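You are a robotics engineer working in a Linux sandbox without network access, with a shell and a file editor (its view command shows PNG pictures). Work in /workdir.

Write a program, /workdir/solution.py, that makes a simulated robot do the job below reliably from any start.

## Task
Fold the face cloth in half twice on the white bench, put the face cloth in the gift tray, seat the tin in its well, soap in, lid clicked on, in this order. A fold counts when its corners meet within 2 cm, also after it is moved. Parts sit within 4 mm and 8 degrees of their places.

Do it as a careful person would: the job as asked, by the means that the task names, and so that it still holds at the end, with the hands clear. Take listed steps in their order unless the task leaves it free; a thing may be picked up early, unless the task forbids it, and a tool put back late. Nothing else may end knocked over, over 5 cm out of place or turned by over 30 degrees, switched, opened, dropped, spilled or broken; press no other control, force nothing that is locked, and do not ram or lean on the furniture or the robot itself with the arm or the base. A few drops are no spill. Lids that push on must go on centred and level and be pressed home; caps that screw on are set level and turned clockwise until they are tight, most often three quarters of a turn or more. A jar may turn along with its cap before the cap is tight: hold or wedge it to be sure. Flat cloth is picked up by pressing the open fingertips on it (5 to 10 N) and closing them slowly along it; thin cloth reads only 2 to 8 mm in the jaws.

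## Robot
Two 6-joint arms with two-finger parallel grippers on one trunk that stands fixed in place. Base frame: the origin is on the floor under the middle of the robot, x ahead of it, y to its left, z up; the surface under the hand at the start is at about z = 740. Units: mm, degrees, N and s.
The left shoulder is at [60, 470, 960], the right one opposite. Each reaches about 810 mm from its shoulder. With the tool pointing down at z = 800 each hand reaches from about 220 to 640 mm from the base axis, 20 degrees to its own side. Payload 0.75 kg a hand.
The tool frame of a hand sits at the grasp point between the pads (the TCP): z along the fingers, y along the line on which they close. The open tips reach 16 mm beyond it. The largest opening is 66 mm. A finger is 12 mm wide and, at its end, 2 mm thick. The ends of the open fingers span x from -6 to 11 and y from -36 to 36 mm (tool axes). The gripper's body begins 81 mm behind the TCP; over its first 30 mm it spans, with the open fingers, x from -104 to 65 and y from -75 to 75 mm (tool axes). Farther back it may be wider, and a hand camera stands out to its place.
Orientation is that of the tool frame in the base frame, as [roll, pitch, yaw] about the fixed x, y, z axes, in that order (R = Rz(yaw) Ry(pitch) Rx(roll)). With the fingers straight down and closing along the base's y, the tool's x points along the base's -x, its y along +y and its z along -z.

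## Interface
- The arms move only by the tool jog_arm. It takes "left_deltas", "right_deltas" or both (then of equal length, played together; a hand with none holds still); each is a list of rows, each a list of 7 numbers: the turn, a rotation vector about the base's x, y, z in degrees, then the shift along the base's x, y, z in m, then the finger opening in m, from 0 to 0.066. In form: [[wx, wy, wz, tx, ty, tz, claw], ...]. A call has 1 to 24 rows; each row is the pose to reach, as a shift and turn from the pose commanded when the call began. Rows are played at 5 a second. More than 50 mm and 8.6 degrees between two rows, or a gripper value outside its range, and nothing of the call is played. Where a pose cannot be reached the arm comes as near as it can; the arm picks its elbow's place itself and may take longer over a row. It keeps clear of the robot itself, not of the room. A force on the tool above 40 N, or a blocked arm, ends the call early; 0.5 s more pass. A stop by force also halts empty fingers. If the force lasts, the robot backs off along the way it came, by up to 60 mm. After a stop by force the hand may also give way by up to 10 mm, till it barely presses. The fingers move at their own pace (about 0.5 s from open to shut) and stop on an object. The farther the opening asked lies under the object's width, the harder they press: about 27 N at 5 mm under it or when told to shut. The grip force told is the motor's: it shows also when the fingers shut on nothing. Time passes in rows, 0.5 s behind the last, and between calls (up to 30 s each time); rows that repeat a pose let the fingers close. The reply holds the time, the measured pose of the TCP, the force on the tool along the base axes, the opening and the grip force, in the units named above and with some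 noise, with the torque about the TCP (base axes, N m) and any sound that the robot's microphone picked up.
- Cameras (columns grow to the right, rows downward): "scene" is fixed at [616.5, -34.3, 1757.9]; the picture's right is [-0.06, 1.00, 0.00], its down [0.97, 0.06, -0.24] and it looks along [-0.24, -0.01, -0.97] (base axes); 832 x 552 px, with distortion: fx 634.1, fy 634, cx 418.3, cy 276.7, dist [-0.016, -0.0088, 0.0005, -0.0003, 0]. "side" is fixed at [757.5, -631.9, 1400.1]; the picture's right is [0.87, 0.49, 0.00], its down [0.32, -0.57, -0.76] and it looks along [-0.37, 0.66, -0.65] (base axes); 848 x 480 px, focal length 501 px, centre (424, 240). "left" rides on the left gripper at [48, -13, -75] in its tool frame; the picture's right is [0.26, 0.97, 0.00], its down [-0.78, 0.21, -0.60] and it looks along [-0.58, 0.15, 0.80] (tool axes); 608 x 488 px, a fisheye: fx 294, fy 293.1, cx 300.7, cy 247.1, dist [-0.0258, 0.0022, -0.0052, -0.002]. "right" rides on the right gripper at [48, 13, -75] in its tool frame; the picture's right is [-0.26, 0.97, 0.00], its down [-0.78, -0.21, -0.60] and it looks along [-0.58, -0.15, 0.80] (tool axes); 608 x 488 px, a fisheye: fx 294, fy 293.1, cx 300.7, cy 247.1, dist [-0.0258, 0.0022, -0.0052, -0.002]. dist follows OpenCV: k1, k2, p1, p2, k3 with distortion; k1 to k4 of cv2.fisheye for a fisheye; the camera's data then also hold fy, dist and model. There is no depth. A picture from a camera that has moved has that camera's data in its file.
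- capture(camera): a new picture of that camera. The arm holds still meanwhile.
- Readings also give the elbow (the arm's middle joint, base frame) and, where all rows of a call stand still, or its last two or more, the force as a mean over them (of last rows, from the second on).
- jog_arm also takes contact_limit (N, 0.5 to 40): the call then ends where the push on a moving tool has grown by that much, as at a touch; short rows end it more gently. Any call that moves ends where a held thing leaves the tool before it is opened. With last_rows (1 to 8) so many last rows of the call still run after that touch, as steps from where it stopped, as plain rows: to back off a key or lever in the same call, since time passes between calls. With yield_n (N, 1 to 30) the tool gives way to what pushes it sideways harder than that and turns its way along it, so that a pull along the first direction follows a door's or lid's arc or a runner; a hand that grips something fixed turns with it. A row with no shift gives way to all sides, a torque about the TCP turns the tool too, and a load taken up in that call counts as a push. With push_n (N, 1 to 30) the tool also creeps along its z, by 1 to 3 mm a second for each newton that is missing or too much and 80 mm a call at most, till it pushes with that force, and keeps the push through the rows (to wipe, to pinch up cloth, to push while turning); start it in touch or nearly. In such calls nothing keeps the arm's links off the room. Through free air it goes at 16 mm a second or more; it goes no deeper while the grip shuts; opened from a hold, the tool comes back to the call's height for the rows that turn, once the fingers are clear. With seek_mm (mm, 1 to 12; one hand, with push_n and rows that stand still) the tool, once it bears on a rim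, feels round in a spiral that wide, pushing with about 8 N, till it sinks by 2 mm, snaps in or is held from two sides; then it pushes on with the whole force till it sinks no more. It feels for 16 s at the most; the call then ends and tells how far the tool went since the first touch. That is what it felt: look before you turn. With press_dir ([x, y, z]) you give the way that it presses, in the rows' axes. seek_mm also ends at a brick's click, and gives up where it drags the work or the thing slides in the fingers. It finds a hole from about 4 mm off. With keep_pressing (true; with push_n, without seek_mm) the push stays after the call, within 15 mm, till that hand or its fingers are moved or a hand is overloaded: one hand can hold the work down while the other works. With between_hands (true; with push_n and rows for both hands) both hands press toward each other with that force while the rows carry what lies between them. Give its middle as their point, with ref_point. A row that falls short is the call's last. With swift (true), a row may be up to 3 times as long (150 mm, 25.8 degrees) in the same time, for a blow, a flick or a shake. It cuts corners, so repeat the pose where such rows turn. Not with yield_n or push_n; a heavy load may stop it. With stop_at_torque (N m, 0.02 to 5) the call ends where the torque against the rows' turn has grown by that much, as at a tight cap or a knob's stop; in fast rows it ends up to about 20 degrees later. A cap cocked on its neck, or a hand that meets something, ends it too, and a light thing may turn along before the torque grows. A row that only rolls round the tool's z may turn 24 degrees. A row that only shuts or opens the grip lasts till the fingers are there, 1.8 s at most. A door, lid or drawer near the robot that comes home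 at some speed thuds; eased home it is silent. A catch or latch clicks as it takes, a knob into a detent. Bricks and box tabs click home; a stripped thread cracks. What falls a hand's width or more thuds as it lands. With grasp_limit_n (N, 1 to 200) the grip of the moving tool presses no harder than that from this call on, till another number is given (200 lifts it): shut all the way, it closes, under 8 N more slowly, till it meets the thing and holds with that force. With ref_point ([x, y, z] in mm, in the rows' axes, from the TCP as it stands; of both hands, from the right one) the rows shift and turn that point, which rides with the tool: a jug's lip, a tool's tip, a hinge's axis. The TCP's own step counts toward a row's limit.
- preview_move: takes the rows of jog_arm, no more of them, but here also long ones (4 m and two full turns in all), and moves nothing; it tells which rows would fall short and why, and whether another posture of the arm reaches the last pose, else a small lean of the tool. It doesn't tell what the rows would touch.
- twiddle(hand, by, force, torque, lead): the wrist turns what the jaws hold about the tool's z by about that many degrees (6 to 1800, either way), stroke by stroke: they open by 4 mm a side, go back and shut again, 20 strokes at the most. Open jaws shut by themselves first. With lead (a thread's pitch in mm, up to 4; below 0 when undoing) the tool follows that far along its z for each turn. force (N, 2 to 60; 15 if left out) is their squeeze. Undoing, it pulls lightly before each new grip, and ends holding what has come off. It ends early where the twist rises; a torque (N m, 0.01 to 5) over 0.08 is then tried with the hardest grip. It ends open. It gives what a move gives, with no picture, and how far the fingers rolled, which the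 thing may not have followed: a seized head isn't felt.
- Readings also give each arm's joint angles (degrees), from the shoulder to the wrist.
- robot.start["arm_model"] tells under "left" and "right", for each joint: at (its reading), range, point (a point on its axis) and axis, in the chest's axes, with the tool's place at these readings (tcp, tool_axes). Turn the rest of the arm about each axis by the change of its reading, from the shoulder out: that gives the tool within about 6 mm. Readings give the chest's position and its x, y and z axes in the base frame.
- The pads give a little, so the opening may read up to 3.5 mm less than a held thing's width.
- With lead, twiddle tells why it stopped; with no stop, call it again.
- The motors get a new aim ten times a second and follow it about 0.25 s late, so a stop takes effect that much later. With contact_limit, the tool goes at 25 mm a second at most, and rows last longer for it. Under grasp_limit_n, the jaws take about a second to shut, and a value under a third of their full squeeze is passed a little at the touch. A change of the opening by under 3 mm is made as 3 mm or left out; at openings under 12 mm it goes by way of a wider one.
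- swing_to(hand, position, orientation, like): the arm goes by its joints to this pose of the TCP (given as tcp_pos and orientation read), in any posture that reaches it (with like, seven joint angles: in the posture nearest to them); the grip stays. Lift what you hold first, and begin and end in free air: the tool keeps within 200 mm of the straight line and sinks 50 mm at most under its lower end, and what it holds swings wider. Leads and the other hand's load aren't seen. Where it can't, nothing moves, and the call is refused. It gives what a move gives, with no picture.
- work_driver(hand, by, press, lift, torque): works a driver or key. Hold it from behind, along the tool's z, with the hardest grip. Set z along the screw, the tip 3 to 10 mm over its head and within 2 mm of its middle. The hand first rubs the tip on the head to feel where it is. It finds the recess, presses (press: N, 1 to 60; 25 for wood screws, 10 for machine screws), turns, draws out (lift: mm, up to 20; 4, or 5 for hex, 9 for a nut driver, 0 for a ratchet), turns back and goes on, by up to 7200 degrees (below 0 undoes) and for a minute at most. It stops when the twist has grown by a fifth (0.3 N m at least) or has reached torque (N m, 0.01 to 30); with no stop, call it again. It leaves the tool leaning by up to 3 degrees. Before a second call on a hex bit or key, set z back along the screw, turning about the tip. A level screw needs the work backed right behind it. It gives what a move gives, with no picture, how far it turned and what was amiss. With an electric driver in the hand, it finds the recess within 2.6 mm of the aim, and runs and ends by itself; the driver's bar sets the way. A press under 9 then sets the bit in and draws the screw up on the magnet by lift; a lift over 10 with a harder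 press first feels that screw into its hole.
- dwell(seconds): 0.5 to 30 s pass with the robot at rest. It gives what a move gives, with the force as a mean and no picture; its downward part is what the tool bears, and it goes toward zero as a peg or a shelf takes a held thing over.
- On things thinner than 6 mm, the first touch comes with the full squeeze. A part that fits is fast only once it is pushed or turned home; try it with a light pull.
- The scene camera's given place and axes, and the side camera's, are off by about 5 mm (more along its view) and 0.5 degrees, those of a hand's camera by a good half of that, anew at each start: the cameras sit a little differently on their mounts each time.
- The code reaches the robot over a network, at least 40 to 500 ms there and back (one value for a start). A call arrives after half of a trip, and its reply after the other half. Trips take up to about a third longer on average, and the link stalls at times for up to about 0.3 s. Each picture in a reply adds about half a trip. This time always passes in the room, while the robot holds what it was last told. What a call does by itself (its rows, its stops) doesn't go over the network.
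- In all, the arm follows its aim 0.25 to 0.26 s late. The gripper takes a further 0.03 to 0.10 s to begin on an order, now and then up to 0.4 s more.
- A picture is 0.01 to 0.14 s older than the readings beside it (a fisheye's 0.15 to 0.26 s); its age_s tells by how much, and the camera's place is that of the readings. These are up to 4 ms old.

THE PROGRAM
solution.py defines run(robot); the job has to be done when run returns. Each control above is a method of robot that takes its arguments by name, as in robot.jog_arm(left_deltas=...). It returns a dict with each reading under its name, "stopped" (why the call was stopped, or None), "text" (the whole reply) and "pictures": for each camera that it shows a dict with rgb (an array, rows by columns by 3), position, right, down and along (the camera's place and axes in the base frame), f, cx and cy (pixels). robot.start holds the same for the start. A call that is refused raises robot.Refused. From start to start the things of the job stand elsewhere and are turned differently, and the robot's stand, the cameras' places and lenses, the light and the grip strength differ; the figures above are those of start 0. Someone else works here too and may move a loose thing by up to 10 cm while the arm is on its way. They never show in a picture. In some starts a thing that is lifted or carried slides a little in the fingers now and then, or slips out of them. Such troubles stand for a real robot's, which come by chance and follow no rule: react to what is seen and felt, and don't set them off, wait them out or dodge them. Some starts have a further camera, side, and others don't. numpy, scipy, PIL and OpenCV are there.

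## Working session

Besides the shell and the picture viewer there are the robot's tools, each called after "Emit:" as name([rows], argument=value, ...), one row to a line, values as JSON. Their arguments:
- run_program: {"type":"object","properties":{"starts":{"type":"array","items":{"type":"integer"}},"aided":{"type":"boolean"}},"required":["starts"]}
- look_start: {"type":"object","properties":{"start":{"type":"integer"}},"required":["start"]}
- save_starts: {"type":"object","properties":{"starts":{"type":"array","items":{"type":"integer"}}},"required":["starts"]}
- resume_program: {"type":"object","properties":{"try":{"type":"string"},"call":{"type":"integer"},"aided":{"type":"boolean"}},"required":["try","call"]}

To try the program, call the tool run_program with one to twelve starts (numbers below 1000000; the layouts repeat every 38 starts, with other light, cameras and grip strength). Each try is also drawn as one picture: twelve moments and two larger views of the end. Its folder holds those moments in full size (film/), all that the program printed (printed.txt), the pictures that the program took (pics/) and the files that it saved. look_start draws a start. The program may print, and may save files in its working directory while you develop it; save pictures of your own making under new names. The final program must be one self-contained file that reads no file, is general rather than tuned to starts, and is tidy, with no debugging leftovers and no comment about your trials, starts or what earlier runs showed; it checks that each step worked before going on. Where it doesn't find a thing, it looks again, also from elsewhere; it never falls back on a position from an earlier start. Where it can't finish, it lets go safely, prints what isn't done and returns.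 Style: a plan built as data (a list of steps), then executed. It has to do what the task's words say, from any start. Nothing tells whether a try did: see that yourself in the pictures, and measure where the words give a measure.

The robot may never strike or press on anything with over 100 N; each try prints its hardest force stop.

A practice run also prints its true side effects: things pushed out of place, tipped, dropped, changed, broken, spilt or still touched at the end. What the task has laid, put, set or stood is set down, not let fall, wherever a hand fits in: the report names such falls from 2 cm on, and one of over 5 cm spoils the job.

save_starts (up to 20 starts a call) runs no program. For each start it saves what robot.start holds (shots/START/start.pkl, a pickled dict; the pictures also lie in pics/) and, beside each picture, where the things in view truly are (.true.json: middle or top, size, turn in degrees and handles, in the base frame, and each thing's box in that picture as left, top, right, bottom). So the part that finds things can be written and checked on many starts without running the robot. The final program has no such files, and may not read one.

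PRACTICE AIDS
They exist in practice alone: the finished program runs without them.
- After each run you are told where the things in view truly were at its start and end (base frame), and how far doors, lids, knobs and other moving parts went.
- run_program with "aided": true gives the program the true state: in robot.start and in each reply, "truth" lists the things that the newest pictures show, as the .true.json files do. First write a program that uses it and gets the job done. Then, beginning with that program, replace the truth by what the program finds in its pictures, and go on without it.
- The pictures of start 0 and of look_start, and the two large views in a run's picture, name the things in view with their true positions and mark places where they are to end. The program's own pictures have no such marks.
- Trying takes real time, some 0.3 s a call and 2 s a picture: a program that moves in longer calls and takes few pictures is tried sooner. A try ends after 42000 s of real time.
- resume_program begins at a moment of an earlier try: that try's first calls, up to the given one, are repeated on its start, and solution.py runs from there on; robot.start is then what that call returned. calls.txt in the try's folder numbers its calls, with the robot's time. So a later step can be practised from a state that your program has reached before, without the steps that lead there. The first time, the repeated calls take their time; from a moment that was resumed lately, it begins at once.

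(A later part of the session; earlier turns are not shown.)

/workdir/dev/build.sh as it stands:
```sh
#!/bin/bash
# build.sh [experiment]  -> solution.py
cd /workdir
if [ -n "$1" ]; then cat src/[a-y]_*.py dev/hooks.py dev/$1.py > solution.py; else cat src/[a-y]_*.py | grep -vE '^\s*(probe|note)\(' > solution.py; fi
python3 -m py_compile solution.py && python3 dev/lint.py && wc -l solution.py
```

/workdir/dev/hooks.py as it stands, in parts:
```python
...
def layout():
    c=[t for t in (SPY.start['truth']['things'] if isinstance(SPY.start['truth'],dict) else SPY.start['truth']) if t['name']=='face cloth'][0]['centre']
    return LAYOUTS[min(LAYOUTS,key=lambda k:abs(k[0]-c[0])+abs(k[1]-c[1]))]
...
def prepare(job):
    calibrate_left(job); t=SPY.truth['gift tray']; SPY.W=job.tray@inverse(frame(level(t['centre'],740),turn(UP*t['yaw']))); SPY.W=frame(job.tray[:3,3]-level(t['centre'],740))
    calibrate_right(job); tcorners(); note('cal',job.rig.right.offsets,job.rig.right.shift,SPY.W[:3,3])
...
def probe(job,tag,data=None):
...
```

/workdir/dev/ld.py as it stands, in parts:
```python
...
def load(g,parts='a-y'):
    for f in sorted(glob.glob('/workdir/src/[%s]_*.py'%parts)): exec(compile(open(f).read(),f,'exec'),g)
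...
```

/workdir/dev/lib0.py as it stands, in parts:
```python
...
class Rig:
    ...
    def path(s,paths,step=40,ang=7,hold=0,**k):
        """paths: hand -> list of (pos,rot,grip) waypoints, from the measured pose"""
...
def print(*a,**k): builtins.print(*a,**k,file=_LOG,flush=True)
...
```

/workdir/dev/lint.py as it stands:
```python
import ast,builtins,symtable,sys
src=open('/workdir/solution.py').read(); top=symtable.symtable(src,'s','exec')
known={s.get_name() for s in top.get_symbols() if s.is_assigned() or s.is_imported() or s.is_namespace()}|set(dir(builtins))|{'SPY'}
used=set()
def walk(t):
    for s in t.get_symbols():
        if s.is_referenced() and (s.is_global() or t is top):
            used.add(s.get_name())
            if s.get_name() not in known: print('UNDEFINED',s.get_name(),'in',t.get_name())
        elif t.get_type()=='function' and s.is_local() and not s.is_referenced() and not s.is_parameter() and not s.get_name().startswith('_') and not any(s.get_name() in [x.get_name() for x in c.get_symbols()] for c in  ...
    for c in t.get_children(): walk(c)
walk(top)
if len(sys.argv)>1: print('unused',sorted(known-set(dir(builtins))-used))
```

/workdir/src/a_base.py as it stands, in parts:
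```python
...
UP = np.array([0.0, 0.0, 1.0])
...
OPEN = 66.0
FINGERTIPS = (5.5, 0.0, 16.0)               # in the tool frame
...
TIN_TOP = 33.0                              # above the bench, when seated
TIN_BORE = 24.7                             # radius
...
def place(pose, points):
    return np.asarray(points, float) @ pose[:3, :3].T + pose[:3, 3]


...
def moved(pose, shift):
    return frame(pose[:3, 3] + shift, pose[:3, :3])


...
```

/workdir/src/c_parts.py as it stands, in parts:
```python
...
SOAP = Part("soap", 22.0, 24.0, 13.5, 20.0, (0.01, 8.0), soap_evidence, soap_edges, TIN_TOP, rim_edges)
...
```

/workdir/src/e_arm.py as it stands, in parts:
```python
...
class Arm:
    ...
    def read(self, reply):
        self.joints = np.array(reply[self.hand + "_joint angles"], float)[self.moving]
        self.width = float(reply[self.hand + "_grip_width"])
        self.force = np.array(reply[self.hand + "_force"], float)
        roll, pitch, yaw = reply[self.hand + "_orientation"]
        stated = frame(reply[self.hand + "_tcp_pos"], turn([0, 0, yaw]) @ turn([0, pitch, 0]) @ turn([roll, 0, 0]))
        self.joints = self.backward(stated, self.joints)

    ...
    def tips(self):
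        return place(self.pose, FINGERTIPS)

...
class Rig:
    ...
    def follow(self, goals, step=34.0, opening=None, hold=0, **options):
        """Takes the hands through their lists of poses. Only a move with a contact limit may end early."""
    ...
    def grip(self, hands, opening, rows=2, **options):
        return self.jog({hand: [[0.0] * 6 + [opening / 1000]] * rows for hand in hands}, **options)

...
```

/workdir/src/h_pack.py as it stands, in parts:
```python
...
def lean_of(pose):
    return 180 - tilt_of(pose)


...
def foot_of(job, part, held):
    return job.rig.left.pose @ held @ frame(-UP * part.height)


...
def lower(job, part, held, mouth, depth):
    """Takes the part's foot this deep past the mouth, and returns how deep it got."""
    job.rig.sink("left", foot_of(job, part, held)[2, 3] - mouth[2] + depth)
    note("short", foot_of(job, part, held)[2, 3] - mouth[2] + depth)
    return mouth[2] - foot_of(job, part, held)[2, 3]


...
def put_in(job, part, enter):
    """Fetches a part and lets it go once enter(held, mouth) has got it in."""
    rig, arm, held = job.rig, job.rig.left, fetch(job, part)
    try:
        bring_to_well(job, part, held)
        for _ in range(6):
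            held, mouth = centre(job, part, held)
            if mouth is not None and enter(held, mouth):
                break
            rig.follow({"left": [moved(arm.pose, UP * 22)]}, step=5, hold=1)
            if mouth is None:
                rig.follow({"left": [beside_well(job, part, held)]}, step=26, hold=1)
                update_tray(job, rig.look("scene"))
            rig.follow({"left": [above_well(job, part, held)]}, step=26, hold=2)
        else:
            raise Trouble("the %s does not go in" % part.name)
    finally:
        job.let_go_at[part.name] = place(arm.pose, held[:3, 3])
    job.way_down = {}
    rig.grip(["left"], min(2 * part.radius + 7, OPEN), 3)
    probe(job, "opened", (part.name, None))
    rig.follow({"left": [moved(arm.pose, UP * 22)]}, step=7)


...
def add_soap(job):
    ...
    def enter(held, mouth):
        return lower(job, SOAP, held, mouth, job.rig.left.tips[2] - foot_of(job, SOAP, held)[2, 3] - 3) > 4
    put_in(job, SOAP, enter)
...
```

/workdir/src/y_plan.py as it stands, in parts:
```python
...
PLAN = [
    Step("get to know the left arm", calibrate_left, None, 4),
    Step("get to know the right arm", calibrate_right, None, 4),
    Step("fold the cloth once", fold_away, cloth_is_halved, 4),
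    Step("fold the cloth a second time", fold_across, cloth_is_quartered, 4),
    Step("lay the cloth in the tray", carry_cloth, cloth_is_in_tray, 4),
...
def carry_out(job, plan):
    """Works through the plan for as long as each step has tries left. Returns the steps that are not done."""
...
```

View /workdir/dev/img/a.png

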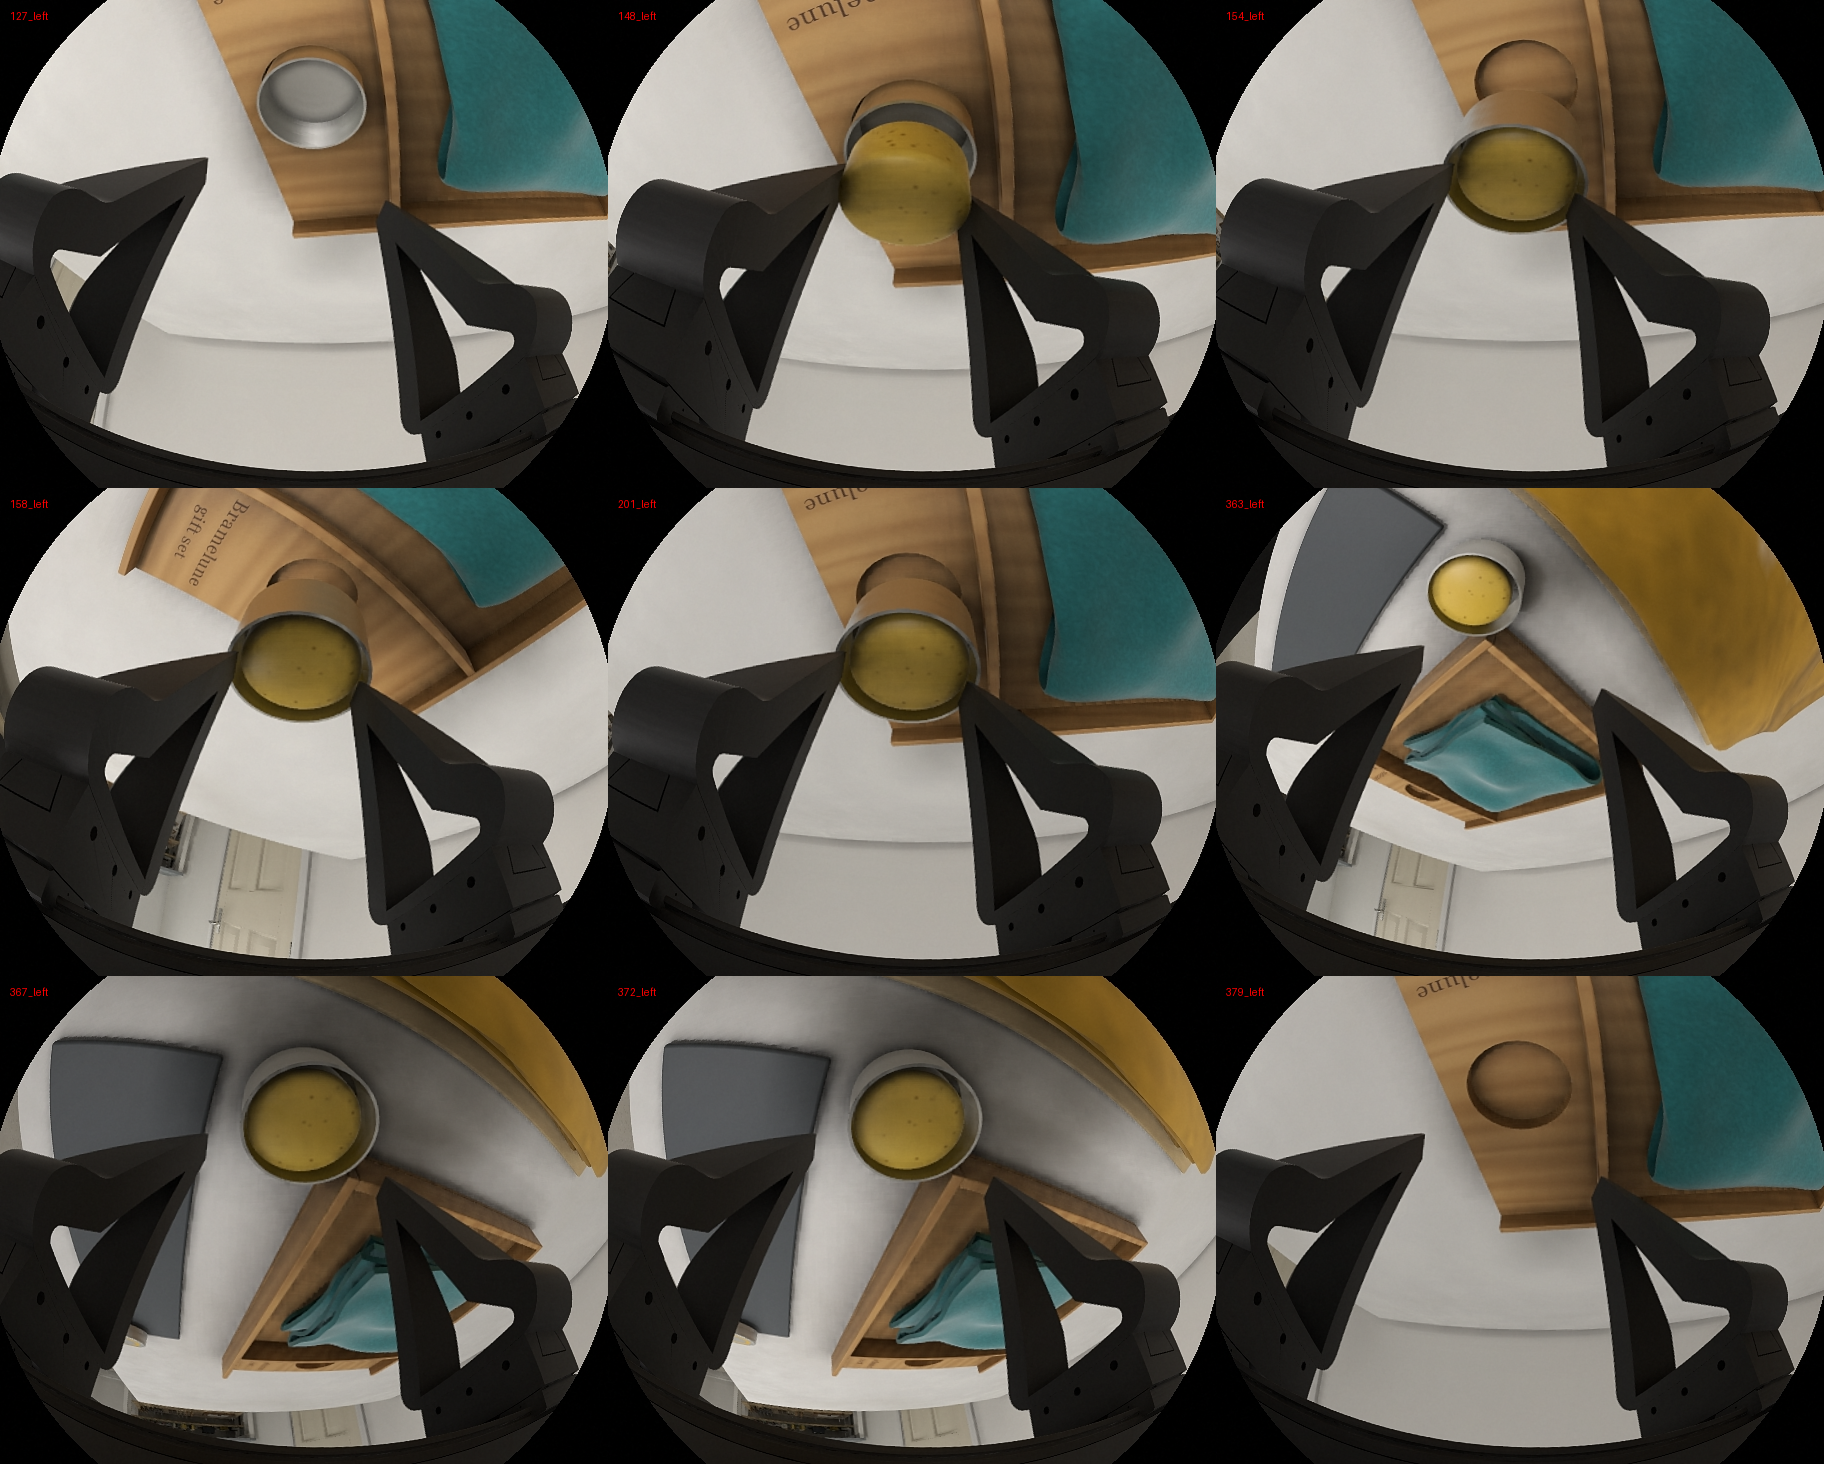

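```bash
cd /workdir; cat > dev/t116.py <<'EOF'
from ld import *
load(globals())
for r in ('034','041','049'):
  for run in sorted(glob.glob('runs/%s_*'%r)):
    try: L=pickle.load(open(run+'/log.pkl','rb'))
    except Exception: continue
    for p in L['extra'].get('parts',[]):
        if p[0]=='opened' and p[4][0]=='soap':
            tag,n,pose,w,data,truth=p; low=place(pose,[(x,y,16) for x in(-6,11) for y in(-24,24)])[:,2]-740-TIN_TOP
            e=L['log'][n-1][2]; b=L['log'][n-2][2]
            print(run[5:],'tips-rim %.1f'%(place(pose,FINGERTIPS)[2]-740-TIN_TOP),'corners',low.round(1),'w %.1f -> %.1f'%(b['left_grip_width'],w),'dt %.1f'%(e['time']-b['time']),'F',b['left_force'],'lean %.0f'%lean_of(pose))
print(TIN_TOP,TIN_BORE,FINGERTIPS)
EOF
python3 dev/t116.py; python3 - <<'EOF'
import glob
for run in sorted(glob.glob('/workdir/runs/05[38]_*')):
    L=[l.split() for l in open(run+'/calls.txt') if l[0].isdigit()]
    t=[float(l[1]) for l in L]
    print(run[-3:],[(L[i][0],round(t[i]-t[i-1],1)) for i in range(85,len(L)) if t[i]-t[i-1]>5.6])
EOF
```

```text
034_start115 tips-rim 2.9 corners [6.8 7.  0.9 1.1] w 42.0 -> 51.1 dt 1.5 F [1.8, -1.4, 2.1] lean 20
034_start122 tips-rim 4.4 corners [9.2 9.  2.3 2.1] w 41.9 -> 50.8 dt 1.7 F [0.3, -0.5, 2.6] lean 24
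034_start124 tips-rim 5.6 corners [9.4 9.4 3.8 3.7] w 42.0 -> 51.0 dt 1.8 F [-3.8, 3.0, 0.7] lean 19
034_start125 tips-rim 5.9 corners [10.   9.9  4.1  3.9] w 41.8 -> 50.8 dt 1.6 F [1.2, -0.5, 2.5] lean 21
034_start129 tips-rim 3.1 corners [7.3 7.3 1.1 1.1] w 41.8 -> 50.8 dt 1.5 F [-10.1, 7.2, 0.8] lean 21
034_start131 tips-rim 4.5 corners [8.9 8.6 2.5 2.3] w 42.2 -> 51.2 dt 1.7 F [-8.5, 7.2, 0.8] lean 22
034_start133 tips-rim 0.8 corners [ 4.2  4.3 -0.9 -0.8] w 42.0 -> 44.2 dt 6.2 F [-1.0, 1.1, 1.6] lean 18
034_start136 tips-rim 2.5 corners [6.1 6.  0.8 0.7] w 41.8 -> 50.9 dt 1.4 F [-1.0, 0.4, 1.2] lean 18
034_start137 tips-rim 3.7 corners [7.2 7.3 2.  2. ] w 42.2 -> 51.2 dt 1.4 F [-1.5, 1.5, 1.7] lean 18
034_start138 tips-rim 3.7 corners [7.3 7.1 2.1 1.9] w 41.9 -> 50.8 dt 1.6 F [-3.6, 2.1, 1.5] lean 18
034_start139 tips-rim 4.9 corners [8.7 8.6 3.2 3.1] w 42.1 -> 51.1 dt 1.2 F [-7.5, 6.3, 1.2] lean 19
034_start151 tips-rim 3.0 corners [8.3 8.1 0.5 0.3] w 41.6 -> 51.5 dt 1.3 F [-3.4, 2.6, 2.6] lean 27
041_start152 tips-rim 3.0 corners [6.5 6.6 1.3 1.3] w 41.8 -> 51.0 dt 1.8 F [-0.6, 0.2, 2.2] lean 18
041_start153 tips-rim 2.3 corners [6.4 6.1 0.6 0.3] w 41.9 -> 50.8 dt 1.4 F [2.6, -2.0, 1.6] lean 20
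041_start154 tips-rim 3.5 corners [7.1 7.  1.8 1.7] w 41.7 -> 51.1 dt 1.5 F [0.0, 1.3, 1.4] lean 18
041_start155 tips-rim 2.1 corners [5.7 5.5 0.5 0.3] w 41.9 -> 51.0 dt 1.4 F [-0.3, 1.0, 2.2] lean 18
041_start156 tips-rim 3.0 corners [6.5 6.6 1.2 1.3] w 42.0 -> 51.0 dt 1.5 F [-1.9, 0.7, 1.4] lean 18
041_start157 tips-rim 4.4 corners [8.8 8.5 2.5 2.3] w 42.2 -> 51.2 dt 1.6 F [2.2, -0.5, 2.2] lean 22
041_start158 tips-rim 4.5 corners [8.8 8.5 2.6 2.4] w 42.1 -> 51.3 dt 1.5 F [2.6, -0.6, 2.8] lean 21
041_start159 tips-rim 4.5 corners [8.3 7.9 3.  2.6] w 42.0 -> 51.0 dt 1.2 F [1.6, -0.9, 2.2] lean 18
041_start160 tips-rim 3.4 corners [8.2 8.  1.2 1. ] w 41.6 -> 51.7 dt 1.2 F [-4.3, 2.8, 1.6] lean 24
041_start161 tips-rim 3.1 corners [6.7 6.5 1.5 1.2] w 41.8 -> 51.0 dt 1.8 F [1.0, -0.3, 2.7] lean 18
041_start162 tips-rim 4.4 corners [8.1 7.9 2.7 2.5] w 42.2 -> 51.0 dt 1.6 F [2.7, -0.6, 2.0] lean 19
041_start163 tips-rim 1.6 corners [ 5.9  5.2  0.1 -0.6] w 42.0 -> 51.0 dt 1.4 F [0.2, -0.5, 2.3] lean 20
049_start2166 tips-rim 3.3 corners [7.  6.6 1.8 1.5] w 42.0 -> 50.9 dt 1.4 F [-1.8, 1.3, 2.2] lean 18
049_start2167 tips-rim 2.0 corners [5.7 5.7 0.2 0.2] w 41.8 -> 50.8 dt 1.5 F [-1.7, 2.4, 1.9] lean 19
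049_start2168 tips-rim 1.2 corners [ 4.3  5.  -0.8 -0.2] w 42.0 -> 51.0 dt 1.5 F [1.2, 0.4, 2.0] lean 18
049_start2169 tips-rim 2.3 corners [5.9 5.7 0.7 0.5] w 42.1 -> 51.0 dt 1.8 F [1.9, 0.0, 2.8] lean 18
049_start2170 tips-rim 3.7 corners [7.2 7.  2.2 1.9] w 41.9 -> 51.0 dt 1.5 F [0.8, 0.2, 2.7] lean 17
049_start2171 tips-rim 3.4 corners [7.8 7.5 1.5 1.2] w 40.9 -> 50.8 dt 1.4 F [-0.7, 1.5, 1.8] lean 22
049_start2172 tips-rim 3.0 corners [6.8 6.7 1.2 1.2] w 42.0 -> 51.0 dt 1.2 F [2.3, -0.6, 2.6] lean 19
049_start2173 tips-rim 0.9 corners [ 4.6  4.3 -0.7 -0.9] w 42.1 -> 51.3 dt 1.4 F [2.7, -0.5, 2.4] lean 18
049_start2174 tips-rim 3.1 corners [8.1 7.8 0.9 0.6] w 42.4 -> 51.2 dt 1.3 F [1.6, -1.5, 1.8] lean 25
049_start2175 tips-rim 3.4 corners [6.9 6.9 1.7 1.8] w 41.1 -> 51.1 dt 1.8 F [0.9, 0.2, 2.2] lean 18
049_start2176 tips-rim 3.2 corners [7.1 7.  1.3 1.3] w 42.1 -> 51.1 dt 1.3 F [0.2, 0.8, 1.7] lean 20
049_start2177 tips-rim 1.3 corners [ 4.8  4.9 -0.5 -0.3] w 41.8 -> 51.1 dt 1.2 F [0.6, -0.8, 2.3] lean 18
33.0 24.7 (5.5, 0.0, 16.0)
200 []
201 []
202 []
203 []
204 [('92', 10.5)]
205 [('124', 6.1)]
206 []
207 []
208 [('138', 6.2), ('162', 18.2)]
209 []
210 [('114', 17.7)]
211 [('150', 5.9)]
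212 [('157', 12.6)]
213 []
214 []
215 [('170', 7.1)]
216 [('125', 6.4), ('276', 5.7)]
217 []
218 []
219 []
220 [('144', 5.8), ('153', 5.7)]
221 []
222 []
223 []
```

```bash
cd /workdir; python3 - <<'EOF'
import sys; sys.path.insert(0,'dev'); sys.argv=['x']
from ld import *
load(globals())
W={}
for r in ('034','041','049'):
  for run in sorted(glob.glob('runs/%s_*'%r)):
    L=pickle.load(open(run+'/log.pkl','rb'))
    for p in L['extra'].get('parts',[]):
        if p[0]=='opened': W.setdefault(p[4][0],[]).append(p[3])
for k,v in W.items(): print(k,np.sort(v)[[0,1,2,-1]])
EOF
cp src/h_pack.py dev/h_pack_058.py; python3 - <<'EOF'
p='/workdir/src/h_pack.py'; s=open(p).read()
def rep(a,b):
    global s
    assert s.count(a)==1,a
    s=s.replace(a,b)
rep('''    job.way_down = {}
    rig.grip(["left"], min(2 * part.radius + 7, OPEN), 3)
    probe(job, "opened", (part.name, None))
    rig.follow({"left": [moved(arm.pose, UP * 22)]}, step=7)
''','''    release(job, part)


def release(job, part):
    """Opens the fingers and lifts them clear. Where they are caught inside the tin's rim, they first rise out of it."""
    rig, arm, opening = job.rig, job.rig.left, 2 * part.radius + 7
    job.way_down = {}
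    for _ in range(4):
        rig.grip(["left"], opening, 3)
        probe(job, "opened", (part.name, None))
        if arm.width > opening - 3:
            break
        rig.grip(["left"], 2 * part.radius - 5)
        rig.follow({"left": [moved(arm.pose, UP * 4)]}, step=2, hold=1)
    rig.follow({"left": [moved(arm.pose, UP * 22)]}, step=7)
''')
rep("foot_of(job, SOAP, held)[2, 3] - 3) > 4","foot_of(job, SOAP, held)[2, 3] - 4.5) > 3")
open(p,'w').write(s)
EOF
cat > dev/x32.py <<'EOF'
def soap_deep(job):
    def enter(held, mouth):
        return lower(job, SOAP, held, mouth, job.rig.left.tips[2] - foot_of(job, SOAP, held)[2, 3] - P['gap']) > 3
    put_in(job, SOAP, enter)
def experiment(job):
    P['gap']=(0,-2,4.5)[layout()%3]
    prepare(job); job.free_spot=np.array([340.,-20,740])
    left=carry_out(job,[PLAN[5],PLAN[6]._replace(action=soap_deep)])
    print('gap',P['gap'],'opened',[round(p[3]) for p in SPY.extra['parts'] if p[0]=='opened'])
    if left: print('FAILED',left[0].name)
EOF
dev/build.sh x32; python3 -c "print([2470+l for l in (0,1,3,4,6,7,9,10,26,29)], 2470%38)"
```

```text
tin [58.4 58.4 58.5 59.4]
soap [44.2 50.8 50.8 51.7]
lid [62.4 62.4 62.5 63.6]
1837 solution.py
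[2470, 2471, 2473, 2474, 2476, 2477, 2479, 2480, 2496, 2499] 0
```

Emit:
run_program(starts=[2470,2471,2473,2474,2476,2477,2479,2480,2496,2499], aided=true)

```text
start 2470: the program ran to its end; ended at 125 s after 69 calls; force stops 0; side effects: none; picture: runs/059_start2470/film.png
truly, at the start (base frame, mm): face cloth middle [528.0, -172.0, 743.0], its own corners [[333.0, -66.0, 743.0], [420.0, -355.0, 743.0], [712.0, -274.0, 743.0], [626.0, 15.0, 743.0]], 100% lying open; white bench top [680.0, 190.0, 740.0], turned -90.0 degrees; gift tray top [572.0, 247.0, 745.0], turned -95.0 degrees; gift tray middle [569.0, 210.0, 754.0], turned -95.0 degrees; soap tin middle [330.0, 313.0, 760.0], turned -129.0 degrees; round soap middle [366.0, 205.0, 758.0], turned 90.0 degrees; soap tin lid middle [318.0, 130.0, 752.0], turned -172.0 degrees; tin board middle [366.0, 205.0, 743.0], turned -90.0 degrees; folded yellow t-shirt middle [504.0, 556.0, 775.0], turned -89.0 degrees; folded yellow t-shirt middle [521.0, 561.0, 755.0], turned -91.0 degrees; shirt board middle [510.0, 560.0, 743.0], turned -90.0 degrees
truly, at the end (base frame, mm): face cloth middle [528.0, -172.0, 743.0], its own corners [[333.0, -66.0, 743.0], [420.0, -355.0, 743.0], [712.0, -274.0, 743.0], [626.0, 15.0, 743.0]], 100% lying open; white bench top [680.0, 190.0, 740.0], turned -90.0 degrees; gift tray top [572.0, 247.0, 745.0], turned -95.0 degrees; gift tray middle [569.0, 210.0, 754.0], turned -95.0 degrees; soap tin middle [558.0, 97.0, 759.0], turned -48.0 degrees; round soap middle [557.0, 98.0, 760.0], turned 153.0 degrees; soap tin lid middle [318.0, 130.0, 752.0], turned -172.0 degrees; tin board middle [366.0, 205.0, 743.0], turned -90.0 degrees
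gap 0 opened [59, 44, 51]

start 2471: the program ran to its end; ended at 169 s after 90 calls; force stops 0; side effects: none; picture: runs/059_start2471/film.png
truly, at the start (base frame, mm): face cloth middle [504.0, -229.0, 743.0], its own corners [[309.0, -124.0, 743.0], [396.0, -413.0, 743.0], [689.0, -330.0, 743.0], [601.0, -41.0, 743.0]], 100% lying open; white bench top [630.0, 140.0, 740.0], turned -90.0 degrees; gift tray top [532.0, 207.0, 745.0], turned -90.0 degrees; gift tray middle [532.0, 169.0, 754.0], turned -90.0 degrees; soap tin middle [289.0, 269.0, 760.0], turned 101.0 degrees; round soap middle [316.0, 155.0, 758.0], turned 90.0 degrees; soap tin lid middle [293.0, 33.0, 752.0], turned 10.0 degrees; tin board middle [316.0, 155.0, 743.0], turned -90.0 degrees
truly, at the end (base frame, mm): face cloth middle [504.0, -229.0, 743.0], its own corners [[309.0, -124.0, 743.0], [396.0, -413.0, 743.0], [689.0, -330.0, 743.0], [601.0, -41.0, 743.0]], 100% lying open; white bench top [630.0, 140.0, 740.0], turned -90.0 degrees; gift tray top [532.0, 207.0, 745.0], turned -90.0 degrees; gift tray middle [532.0, 169.0, 754.0], turned -90.0 degrees; soap tin middle [531.0, 56.0, 759.0], turned 160.0 degrees; round soap middle [532.0, 56.0, 760.0], turned 169.0 degrees; soap tin lid middle [293.0, 33.0, 752.0], turned 10.0 degrees; tin board middle [316.0, 155.0, 743.0], turned -90.0 degrees
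put the soap in the tin: move stopped: stopped in row 14 (left hand): the held thing left the tool; the commanded pose is now the measured one
put the soap in the tin: not achieved in this attempt
gap -2 opened [59, 44, 51]

start 2473: the program ran to its end; ended at 118 s after 67 calls; force stops 0; side effects: none; picture: runs/059_start2473/film.png
truly, at the start (base frame, mm): face cloth middle [547.0, -192.0, 743.0], its own corners [[358.0, -77.0, 743.0], [430.0, -370.0, 743.0], [726.0, -303.0, 743.0], [654.0, -10.0, 743.0]], 100% lying open; white bench top [680.0, 190.0, 740.0], turned -90.0 degrees; gift tray top [585.0, 233.0, 745.0], turned -105.0 degrees; gift tray middle [576.0, 197.0, 754.0], turned -105.0 degrees; soap tin middle [311.0, 336.0, 758.0], turned 29.0 degrees; round soap middle [366.0, 205.0, 758.0], turned 90.0 degrees; soap tin lid middle [332.0, 109.0, 752.0], turned -157.0 degrees; tin board middle [366.0, 205.0, 743.0], turned -90.0 degrees; folded yellow t-shirt middle [504.0, 556.0, 775.0], turned -89.0 degrees; folded yellow t-shirt middle [521.0, 561.0, 755.0], turned -91.0 degrees; shirt board middle [510.0, 560.0, 743.0], turned -90.0 degrees
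truly, at the end (base frame, mm): face cloth middle [547.0, -192.0, 743.0], its own corners [[358.0, -77.0, 743.0], [430.0, -370.0, 743.0], [726.0, -303.0, 743.0], [654.0, -10.0, 743.0]], 100% lying open; white bench top [680.0, 190.0, 740.0], turned -90.0 degrees; gift tray top [584.0, 233.0, 745.0], turned -105.0 degrees; gift tray middle [575.0, 197.0, 754.0], turned -105.0 degrees; soap tin middle [545.0, 89.0, 759.0], turned 117.0 degrees; round soap middle [545.0, 87.0, 760.0], turned 153.0 degrees; soap tin lid middle [332.0, 109.0, 752.0], turned -157.0 degrees; tin board middle [366.0, 205.0, 743.0], turned -90.0 degrees
gap 0 opened [59, 44, 52]

start 2474: the program ran to its end; ended at 463 s after 269 calls; force stops 0; side effects: gift tin is still touched; picture: runs/059_start2474/film.png
truly, at the start (base frame, mm): face cloth middle [502.0, -126.0, 743.0], its own corners [[343.0, 29.0, 743.0], [348.0, -273.0, 743.0], [652.0, -274.0, 743.0], [647.0, 28.0, 743.0]], 100% lying open; white bench top [680.0, 290.0, 740.0], turned -90.0 degrees; gift tray top [564.0, 348.0, 745.0], turned -90.0 degrees; gift tray middle [564.0, 311.0, 754.0], turned -90.0 degrees; soap tin middle [352.0, 421.0, 760.0], turned 68.0 degrees; round soap middle [366.0, 305.0, 758.0], turned 90.0 degrees; soap tin lid middle [331.0, 190.0, 752.0], turned 15.0 degrees; tin board middle [366.0, 305.0, 743.0], turned -90.0 degrees; folded yellow t-shirt middle [503.0, 656.0, 775.0], turned -89.0 degrees; folded yellow t-shirt middle [520.0, 661.0, 755.0], turned -91.0 degrees; shirt board middle [510.0, 660.0, 743.0], turned -90.0 degrees
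truly, at the end (base frame, mm): face cloth middle [502.0, -126.0, 743.0], its own corners [[343.0, 29.0, 743.0], [348.0, -273.0, 743.0], [652.0, -274.0, 743.0], [647.0, 28.0, 743.0]], 100% lying open; white bench top [680.0, 290.0, 740.0], turned -90.0 degrees; gift tray top [565.0, 349.0, 745.0], turned -90.0 degrees; gift tray middle [565.0, 311.0, 754.0], turned -90.0 degrees; soap tin middle [570.0, 218.0, 788.0], turned 131.0 degrees; round soap middle [569.0, 216.0, 789.0], turned 24.0 degrees; soap tin lid middle [331.0, 190.0, 752.0], turned 15.0 degrees; tin board middle [366.0, 305.0, 743.0], turned -90.0 degrees
put the soap in the tin: not achieved in this attempt
put the soap in the tin: the soap was not found
put the soap in the tin: not achieved in this attempt
put the soap in the tin: the soap was not found
put the soap in the tin: not achieved in this attempt
put the soap in the tin: the soap was not found
put the soap in the tin: not achieved in this attempt
put the soap in the tin: the soap was not found
put the soap in the tin: not achieved in this attempt
put the soap in the tin: the soap was not found
put the soap in the tin: not achieved in this attempt
gap -2 opened [59, 44, 50]
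FAILED put the soap in the tin

start 2476: the program ran to its end; ended at 146 s after 82 calls; force stops 0; side effects: none; picture: runs/059_start2476/film.png
truly, at the start (base frame, mm): face cloth middle [519.0, -187.0, 743.0], its own corners [[384.0, -12.0, 743.0], [345.0, -311.0, 743.0], [646.0, -355.0, 743.0], [684.0, -56.0, 743.0]], 100% lying open; white bench top [680.0, 190.0, 740.0], turned -90.0 degrees; gift tray top [579.0, 236.0, 745.0], turned -94.0 degrees; gift tray middle [577.0, 199.0, 754.0], turned -94.0 degrees; soap tin middle [333.0, 311.0, 760.0], turned 63.0 degrees; round soap middle [366.0, 205.0, 758.0], turned 90.0 degrees; soap tin lid middle [315.0, 105.0, 751.0], turned 104.0 degrees; tin board middle [366.0, 205.0, 743.0], turned -90.0 degrees; folded yellow t-shirt middle [504.0, 556.0, 775.0], turned -89.0 degrees; folded yellow t-shirt middle [521.0, 561.0, 755.0], turned -91.0 degrees
truly, at the end (base frame, mm): face cloth middle [519.0, -187.0, 743.0], its own corners [[384.0, -12.0, 743.0], [345.0, -311.0, 743.0], [646.0, -355.0, 743.0], [684.0, -56.0, 743.0]], 100% lying open; white bench top [680.0, 190.0, 740.0], turned -90.0 degrees; gift tray top [579.0, 237.0, 745.0], turned -94.0 degrees; gift tray middle [576.0, 199.0, 754.0], turned -94.0 degrees; soap tin middle [569.0, 88.0, 759.0], turned 132.0 degrees; round soap middle [569.0, 87.0, 760.0], turned 150.0 degrees; soap tin lid middle [315.0, 105.0, 751.0], turned 104.0 degrees; tin board middle [366.0, 205.0, 743.0], turned -90.0 degrees
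put the soap in the tin: the soap has moved
put the soap in the tin: not achieved in this attempt
gap 0 opened [60, 44, 51]

start 2477: the program ran to its end; ended at 131 s after 79 calls; force stops 0; side effects: none; picture: runs/059_start2477/film.png
truly, at the start (base frame, mm): face cloth middle [561.0, -174.0, 743.0], its own corners [[403.0, -19.0, 743.0], [406.0, -321.0, 743.0], [710.0, -323.0, 743.0], [706.0, -21.0, 743.0]], 100% lying open; white bench top [680.0, 190.0, 740.0], turned -90.0 degrees; gift tray top [570.0, 228.0, 745.0], turned -99.0 degrees; gift tray middle [564.0, 191.0, 754.0], turned -99.0 degrees; soap tin middle [363.0, 273.0, 760.0], turned 89.0 degrees; round soap middle [361.0, 183.0, 758.0], turned 89.0 degrees; soap tin lid middle [316.0, 55.0, 750.0], turned -169.0 degrees; tin board middle [361.0, 183.0, 743.0], turned -91.0 degrees; folded yellow t-shirt middle [504.0, 556.0, 775.0], turned -89.0 degrees; folded yellow t-shirt middle [521.0, 561.0, 755.0], turned -91.0 degrees; shirt board middle [510.0, 560.0, 743.0], turned -90.0 degrees
truly, at the end (base frame, mm): face cloth middle [561.0, -174.0, 743.0], its own corners [[403.0, -19.0, 743.0], [406.0, -321.0, 743.0], [710.0, -323.0, 743.0], [706.0, -21.0, 743.0]], 100% lying open; white bench top [680.0, 190.0, 740.0], turned -90.0 degrees; gift tray top [570.0, 226.0, 745.0], turned -100.0 degrees; gift tray middle [564.0, 189.0, 754.0], turned -100.0 degrees; soap tin middle [545.0, 80.0, 759.0], turned 149.0 degrees; round soap middle [545.0, 81.0, 760.0], turned 148.0 degrees; soap tin lid middle [316.0, 55.0, 750.0], turned -169.0 degrees; tin board middle [361.0, 183.0, 743.0], turned -91.0 degrees
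put the soap in the tin: the soap has moved
put the soap in the tin: not achieved in this attempt
gap -2 opened [59, 44, 51]

start 2479: the program ran to its end; ended at 128 s after 67 calls; force stops 0; side effects: none; picture: runs/059_start2479/film.png
truly, at the start (base frame, mm): face cloth middle [456.0, -69.0, 743.0], its own corners [[299.0, 87.0, 743.0], [300.0, -215.0, 743.0], [604.0, -219.0, 743.0], [602.0, 83.0, 743.0]], 100% lying open; white bench top [630.0, 290.0, 740.0], turned -90.0 degrees; gift tray top [521.0, 356.0, 745.0], turned -91.0 degrees; gift tray middle [520.0, 318.0, 754.0], turned -91.0 degrees; soap tin middle [289.0, 445.0, 759.0], turned -29.0 degrees; round soap middle [316.0, 305.0, 758.0], turned 90.0 degrees; soap tin lid middle [274.0, 185.0, 751.0], turned -123.0 degrees; tin board middle [316.0, 305.0, 743.0], turned -90.0 degrees; folded yellow t-shirt middle [454.0, 656.0, 775.0], turned -89.0 degrees; folded yellow t-shirt middle [471.0, 661.0, 755.0], turned -91.0 degrees; shirt board middle [460.0, 660.0, 743.0], turned -90.0 degrees
truly, at the end (base frame, mm): face cloth middle [456.0, -69.0, 743.0], its own corners [[299.0, 87.0, 743.0], [300.0, -215.0, 743.0], [604.0, -219.0, 743.0], [602.0, 83.0, 743.0]], 100% lying open; white bench top [630.0, 290.0, 740.0], turned -90.0 degrees; gift tray top [521.0, 354.0, 745.0], turned -91.0 degrees; gift tray middle [520.0, 317.0, 754.0], turned -91.0 degrees; soap tin middle [516.0, 204.0, 759.0], turned -15.0 degrees; round soap middle [516.0, 203.0, 760.0], turned 176.0 degrees; soap tin lid middle [274.0, 185.0, 751.0], turned -123.0 degrees; tin board middle [316.0, 305.0, 743.0], turned -90.0 degrees
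gap 0 opened [59, 44, 51]

start 2480: the program ran to its end; ended at 114 s after 69 calls; force stops 0; side effects: none; picture: runs/059_start2480/film.png
truly, at the start (base frame, mm): face cloth middle [541.0, -204.0, 743.0], its own corners [[408.0, -27.0, 743.0], [366.0, -326.0, 743.0], [665.0, -374.0, 743.0], [707.0, -75.0, 743.0]], 100% lying open; white bench top [680.0, 190.0, 740.0], turned -90.0 degrees; gift tray top [573.0, 240.0, 745.0], turned -90.0 degrees; gift tray middle [573.0, 202.0, 754.0], turned -90.0 degrees; soap tin middle [324.0, 330.0, 760.0], turned 124.0 degrees; round soap middle [366.0, 205.0, 758.0], turned 90.0 degrees; soap tin lid middle [343.0, 114.0, 752.0], turned -164.0 degrees; tin board middle [366.0, 205.0, 743.0], turned -90.0 degrees
truly, at the end (base frame, mm): face cloth middle [541.0, -204.0, 743.0], its own corners [[408.0, -27.0, 743.0], [366.0, -326.0, 743.0], [665.0, -374.0, 743.0], [707.0, -75.0, 743.0]], 100% lying open; white bench top [680.0, 190.0, 740.0], turned -90.0 degrees; gift tray top [573.0, 240.0, 745.0], turned -90.0 degrees; gift tray middle [572.0, 202.0, 754.0], turned -90.0 degrees; soap tin middle [570.0, 90.0, 759.0], turned -161.0 degrees; round soap middle [572.0, 89.0, 760.0], turned 155.0 degrees; soap tin lid middle [343.0, 114.0, 752.0], turned -164.0 degrees; tin board middle [366.0, 205.0, 743.0], turned -90.0 degrees
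gap -2 opened [59, 44, 51]

start 2496: the program ran to its end; ended at 181 s after 99 calls; force stops 0; side effects: none; picture: runs/059_start2496/film.png
truly, at the start (base frame, mm): face cloth middle [521.0, -64.0, 743.0], its own corners [[360.0, 88.0, 743.0], [369.0, -214.0, 743.0], [673.0, -210.0, 743.0], [663.0, 92.0, 743.0]], 100% lying open; white bench top [680.0, 290.0, 740.0], turned -90.0 degrees; gift tray top [568.0, 325.0, 745.0], turned -91.0 degrees; gift tray middle [567.0, 288.0, 754.0], turned -91.0 degrees; soap tin middle [337.0, 445.0, 760.0], turned -170.0 degrees; round soap middle [355.0, 335.0, 758.0], turned 90.0 degrees; soap tin lid middle [335.0, 206.0, 752.0], turned -51.0 degrees; tin board middle [355.0, 335.0, 743.0], turned -90.0 degrees; folded yellow t-shirt middle [504.0, 656.0, 775.0], turned -89.0 degrees
truly, at the end (base frame, mm): face cloth middle [521.0, -64.0, 743.0], its own corners [[360.0, 88.0, 743.0], [369.0, -214.0, 743.0], [673.0, -210.0, 743.0], [663.0, 92.0, 743.0]], 100% lying open; white bench top [680.0, 290.0, 740.0], turned -90.0 degrees; gift tray top [568.0, 325.0, 745.0], turned -91.0 degrees; gift tray middle [568.0, 287.0, 754.0], turned -91.0 degrees; soap tin middle [566.0, 175.0, 759.0], turned -130.0 degrees; round soap middle [566.0, 174.0, 760.0], turned 144.0 degrees; soap tin lid middle [335.0, 206.0, 752.0], turned -50.0 degrees; tin board middle [355.0, 335.0, 743.0], turned -90.0 degrees
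seat the tin in its well: the tin has moved
seat the tin in its well: not achieved in this attempt
seat the tin in its well: move stopped: stopped in row 4 (left hand): the held thing left the tool; the commanded pose is now the measured one
seat the tin in its well: not achieved in this attempt
gap 4.5 opened [60, 52]

start 2499: the program ran to its end; ended at 109 s after 66 calls; force stops 0; side effects: none; picture: runs/059_start2499/film.png
truly, at the start (base frame, mm): face cloth middle [501.0, -223.0, 743.0], its own corners [[307.0, -115.0, 743.0], [392.0, -406.0, 743.0], [685.0, -326.0, 743.0], [600.0, -36.0, 743.0]], 100% lying open; white bench top [680.0, 190.0, 740.0], turned -90.0 degrees; gift tray top [571.0, 241.0, 745.0], turned -98.0 degrees; gift tray middle [566.0, 204.0, 754.0], turned -98.0 degrees; soap tin middle [301.0, 266.0, 758.0], turned -138.0 degrees; round soap middle [350.0, 175.0, 758.0], turned 86.0 degrees; soap tin lid middle [343.0, 86.0, 752.0], turned 86.0 degrees; tin board middle [350.0, 175.0, 743.0], turned -94.0 degrees; folded yellow t-shirt middle [503.0, 556.0, 775.0], turned -89.0 degrees
truly, at the end (base frame, mm): face cloth middle [501.0, -223.0, 743.0], its own corners [[307.0, -115.0, 743.0], [392.0, -406.0, 743.0], [685.0, -326.0, 743.0], [600.0, -36.0, 743.0]], 100% lying open; white bench top [680.0, 190.0, 740.0], turned -90.0 degrees; gift tray top [571.0, 241.0, 745.0], turned -98.0 degrees; gift tray middle [566.0, 204.0, 754.0], turned -98.0 degrees; soap tin middle [549.0, 93.0, 759.0], turned -35.0 degrees; round soap middle [549.0, 93.0, 760.0], turned 153.0 degrees; soap tin lid middle [343.0, 86.0, 752.0], turned 86.0 degrees; tin board middle [350.0, 175.0, 743.0], turned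 -94.0 degrees
gap 4.5 opened [59, 51]
```

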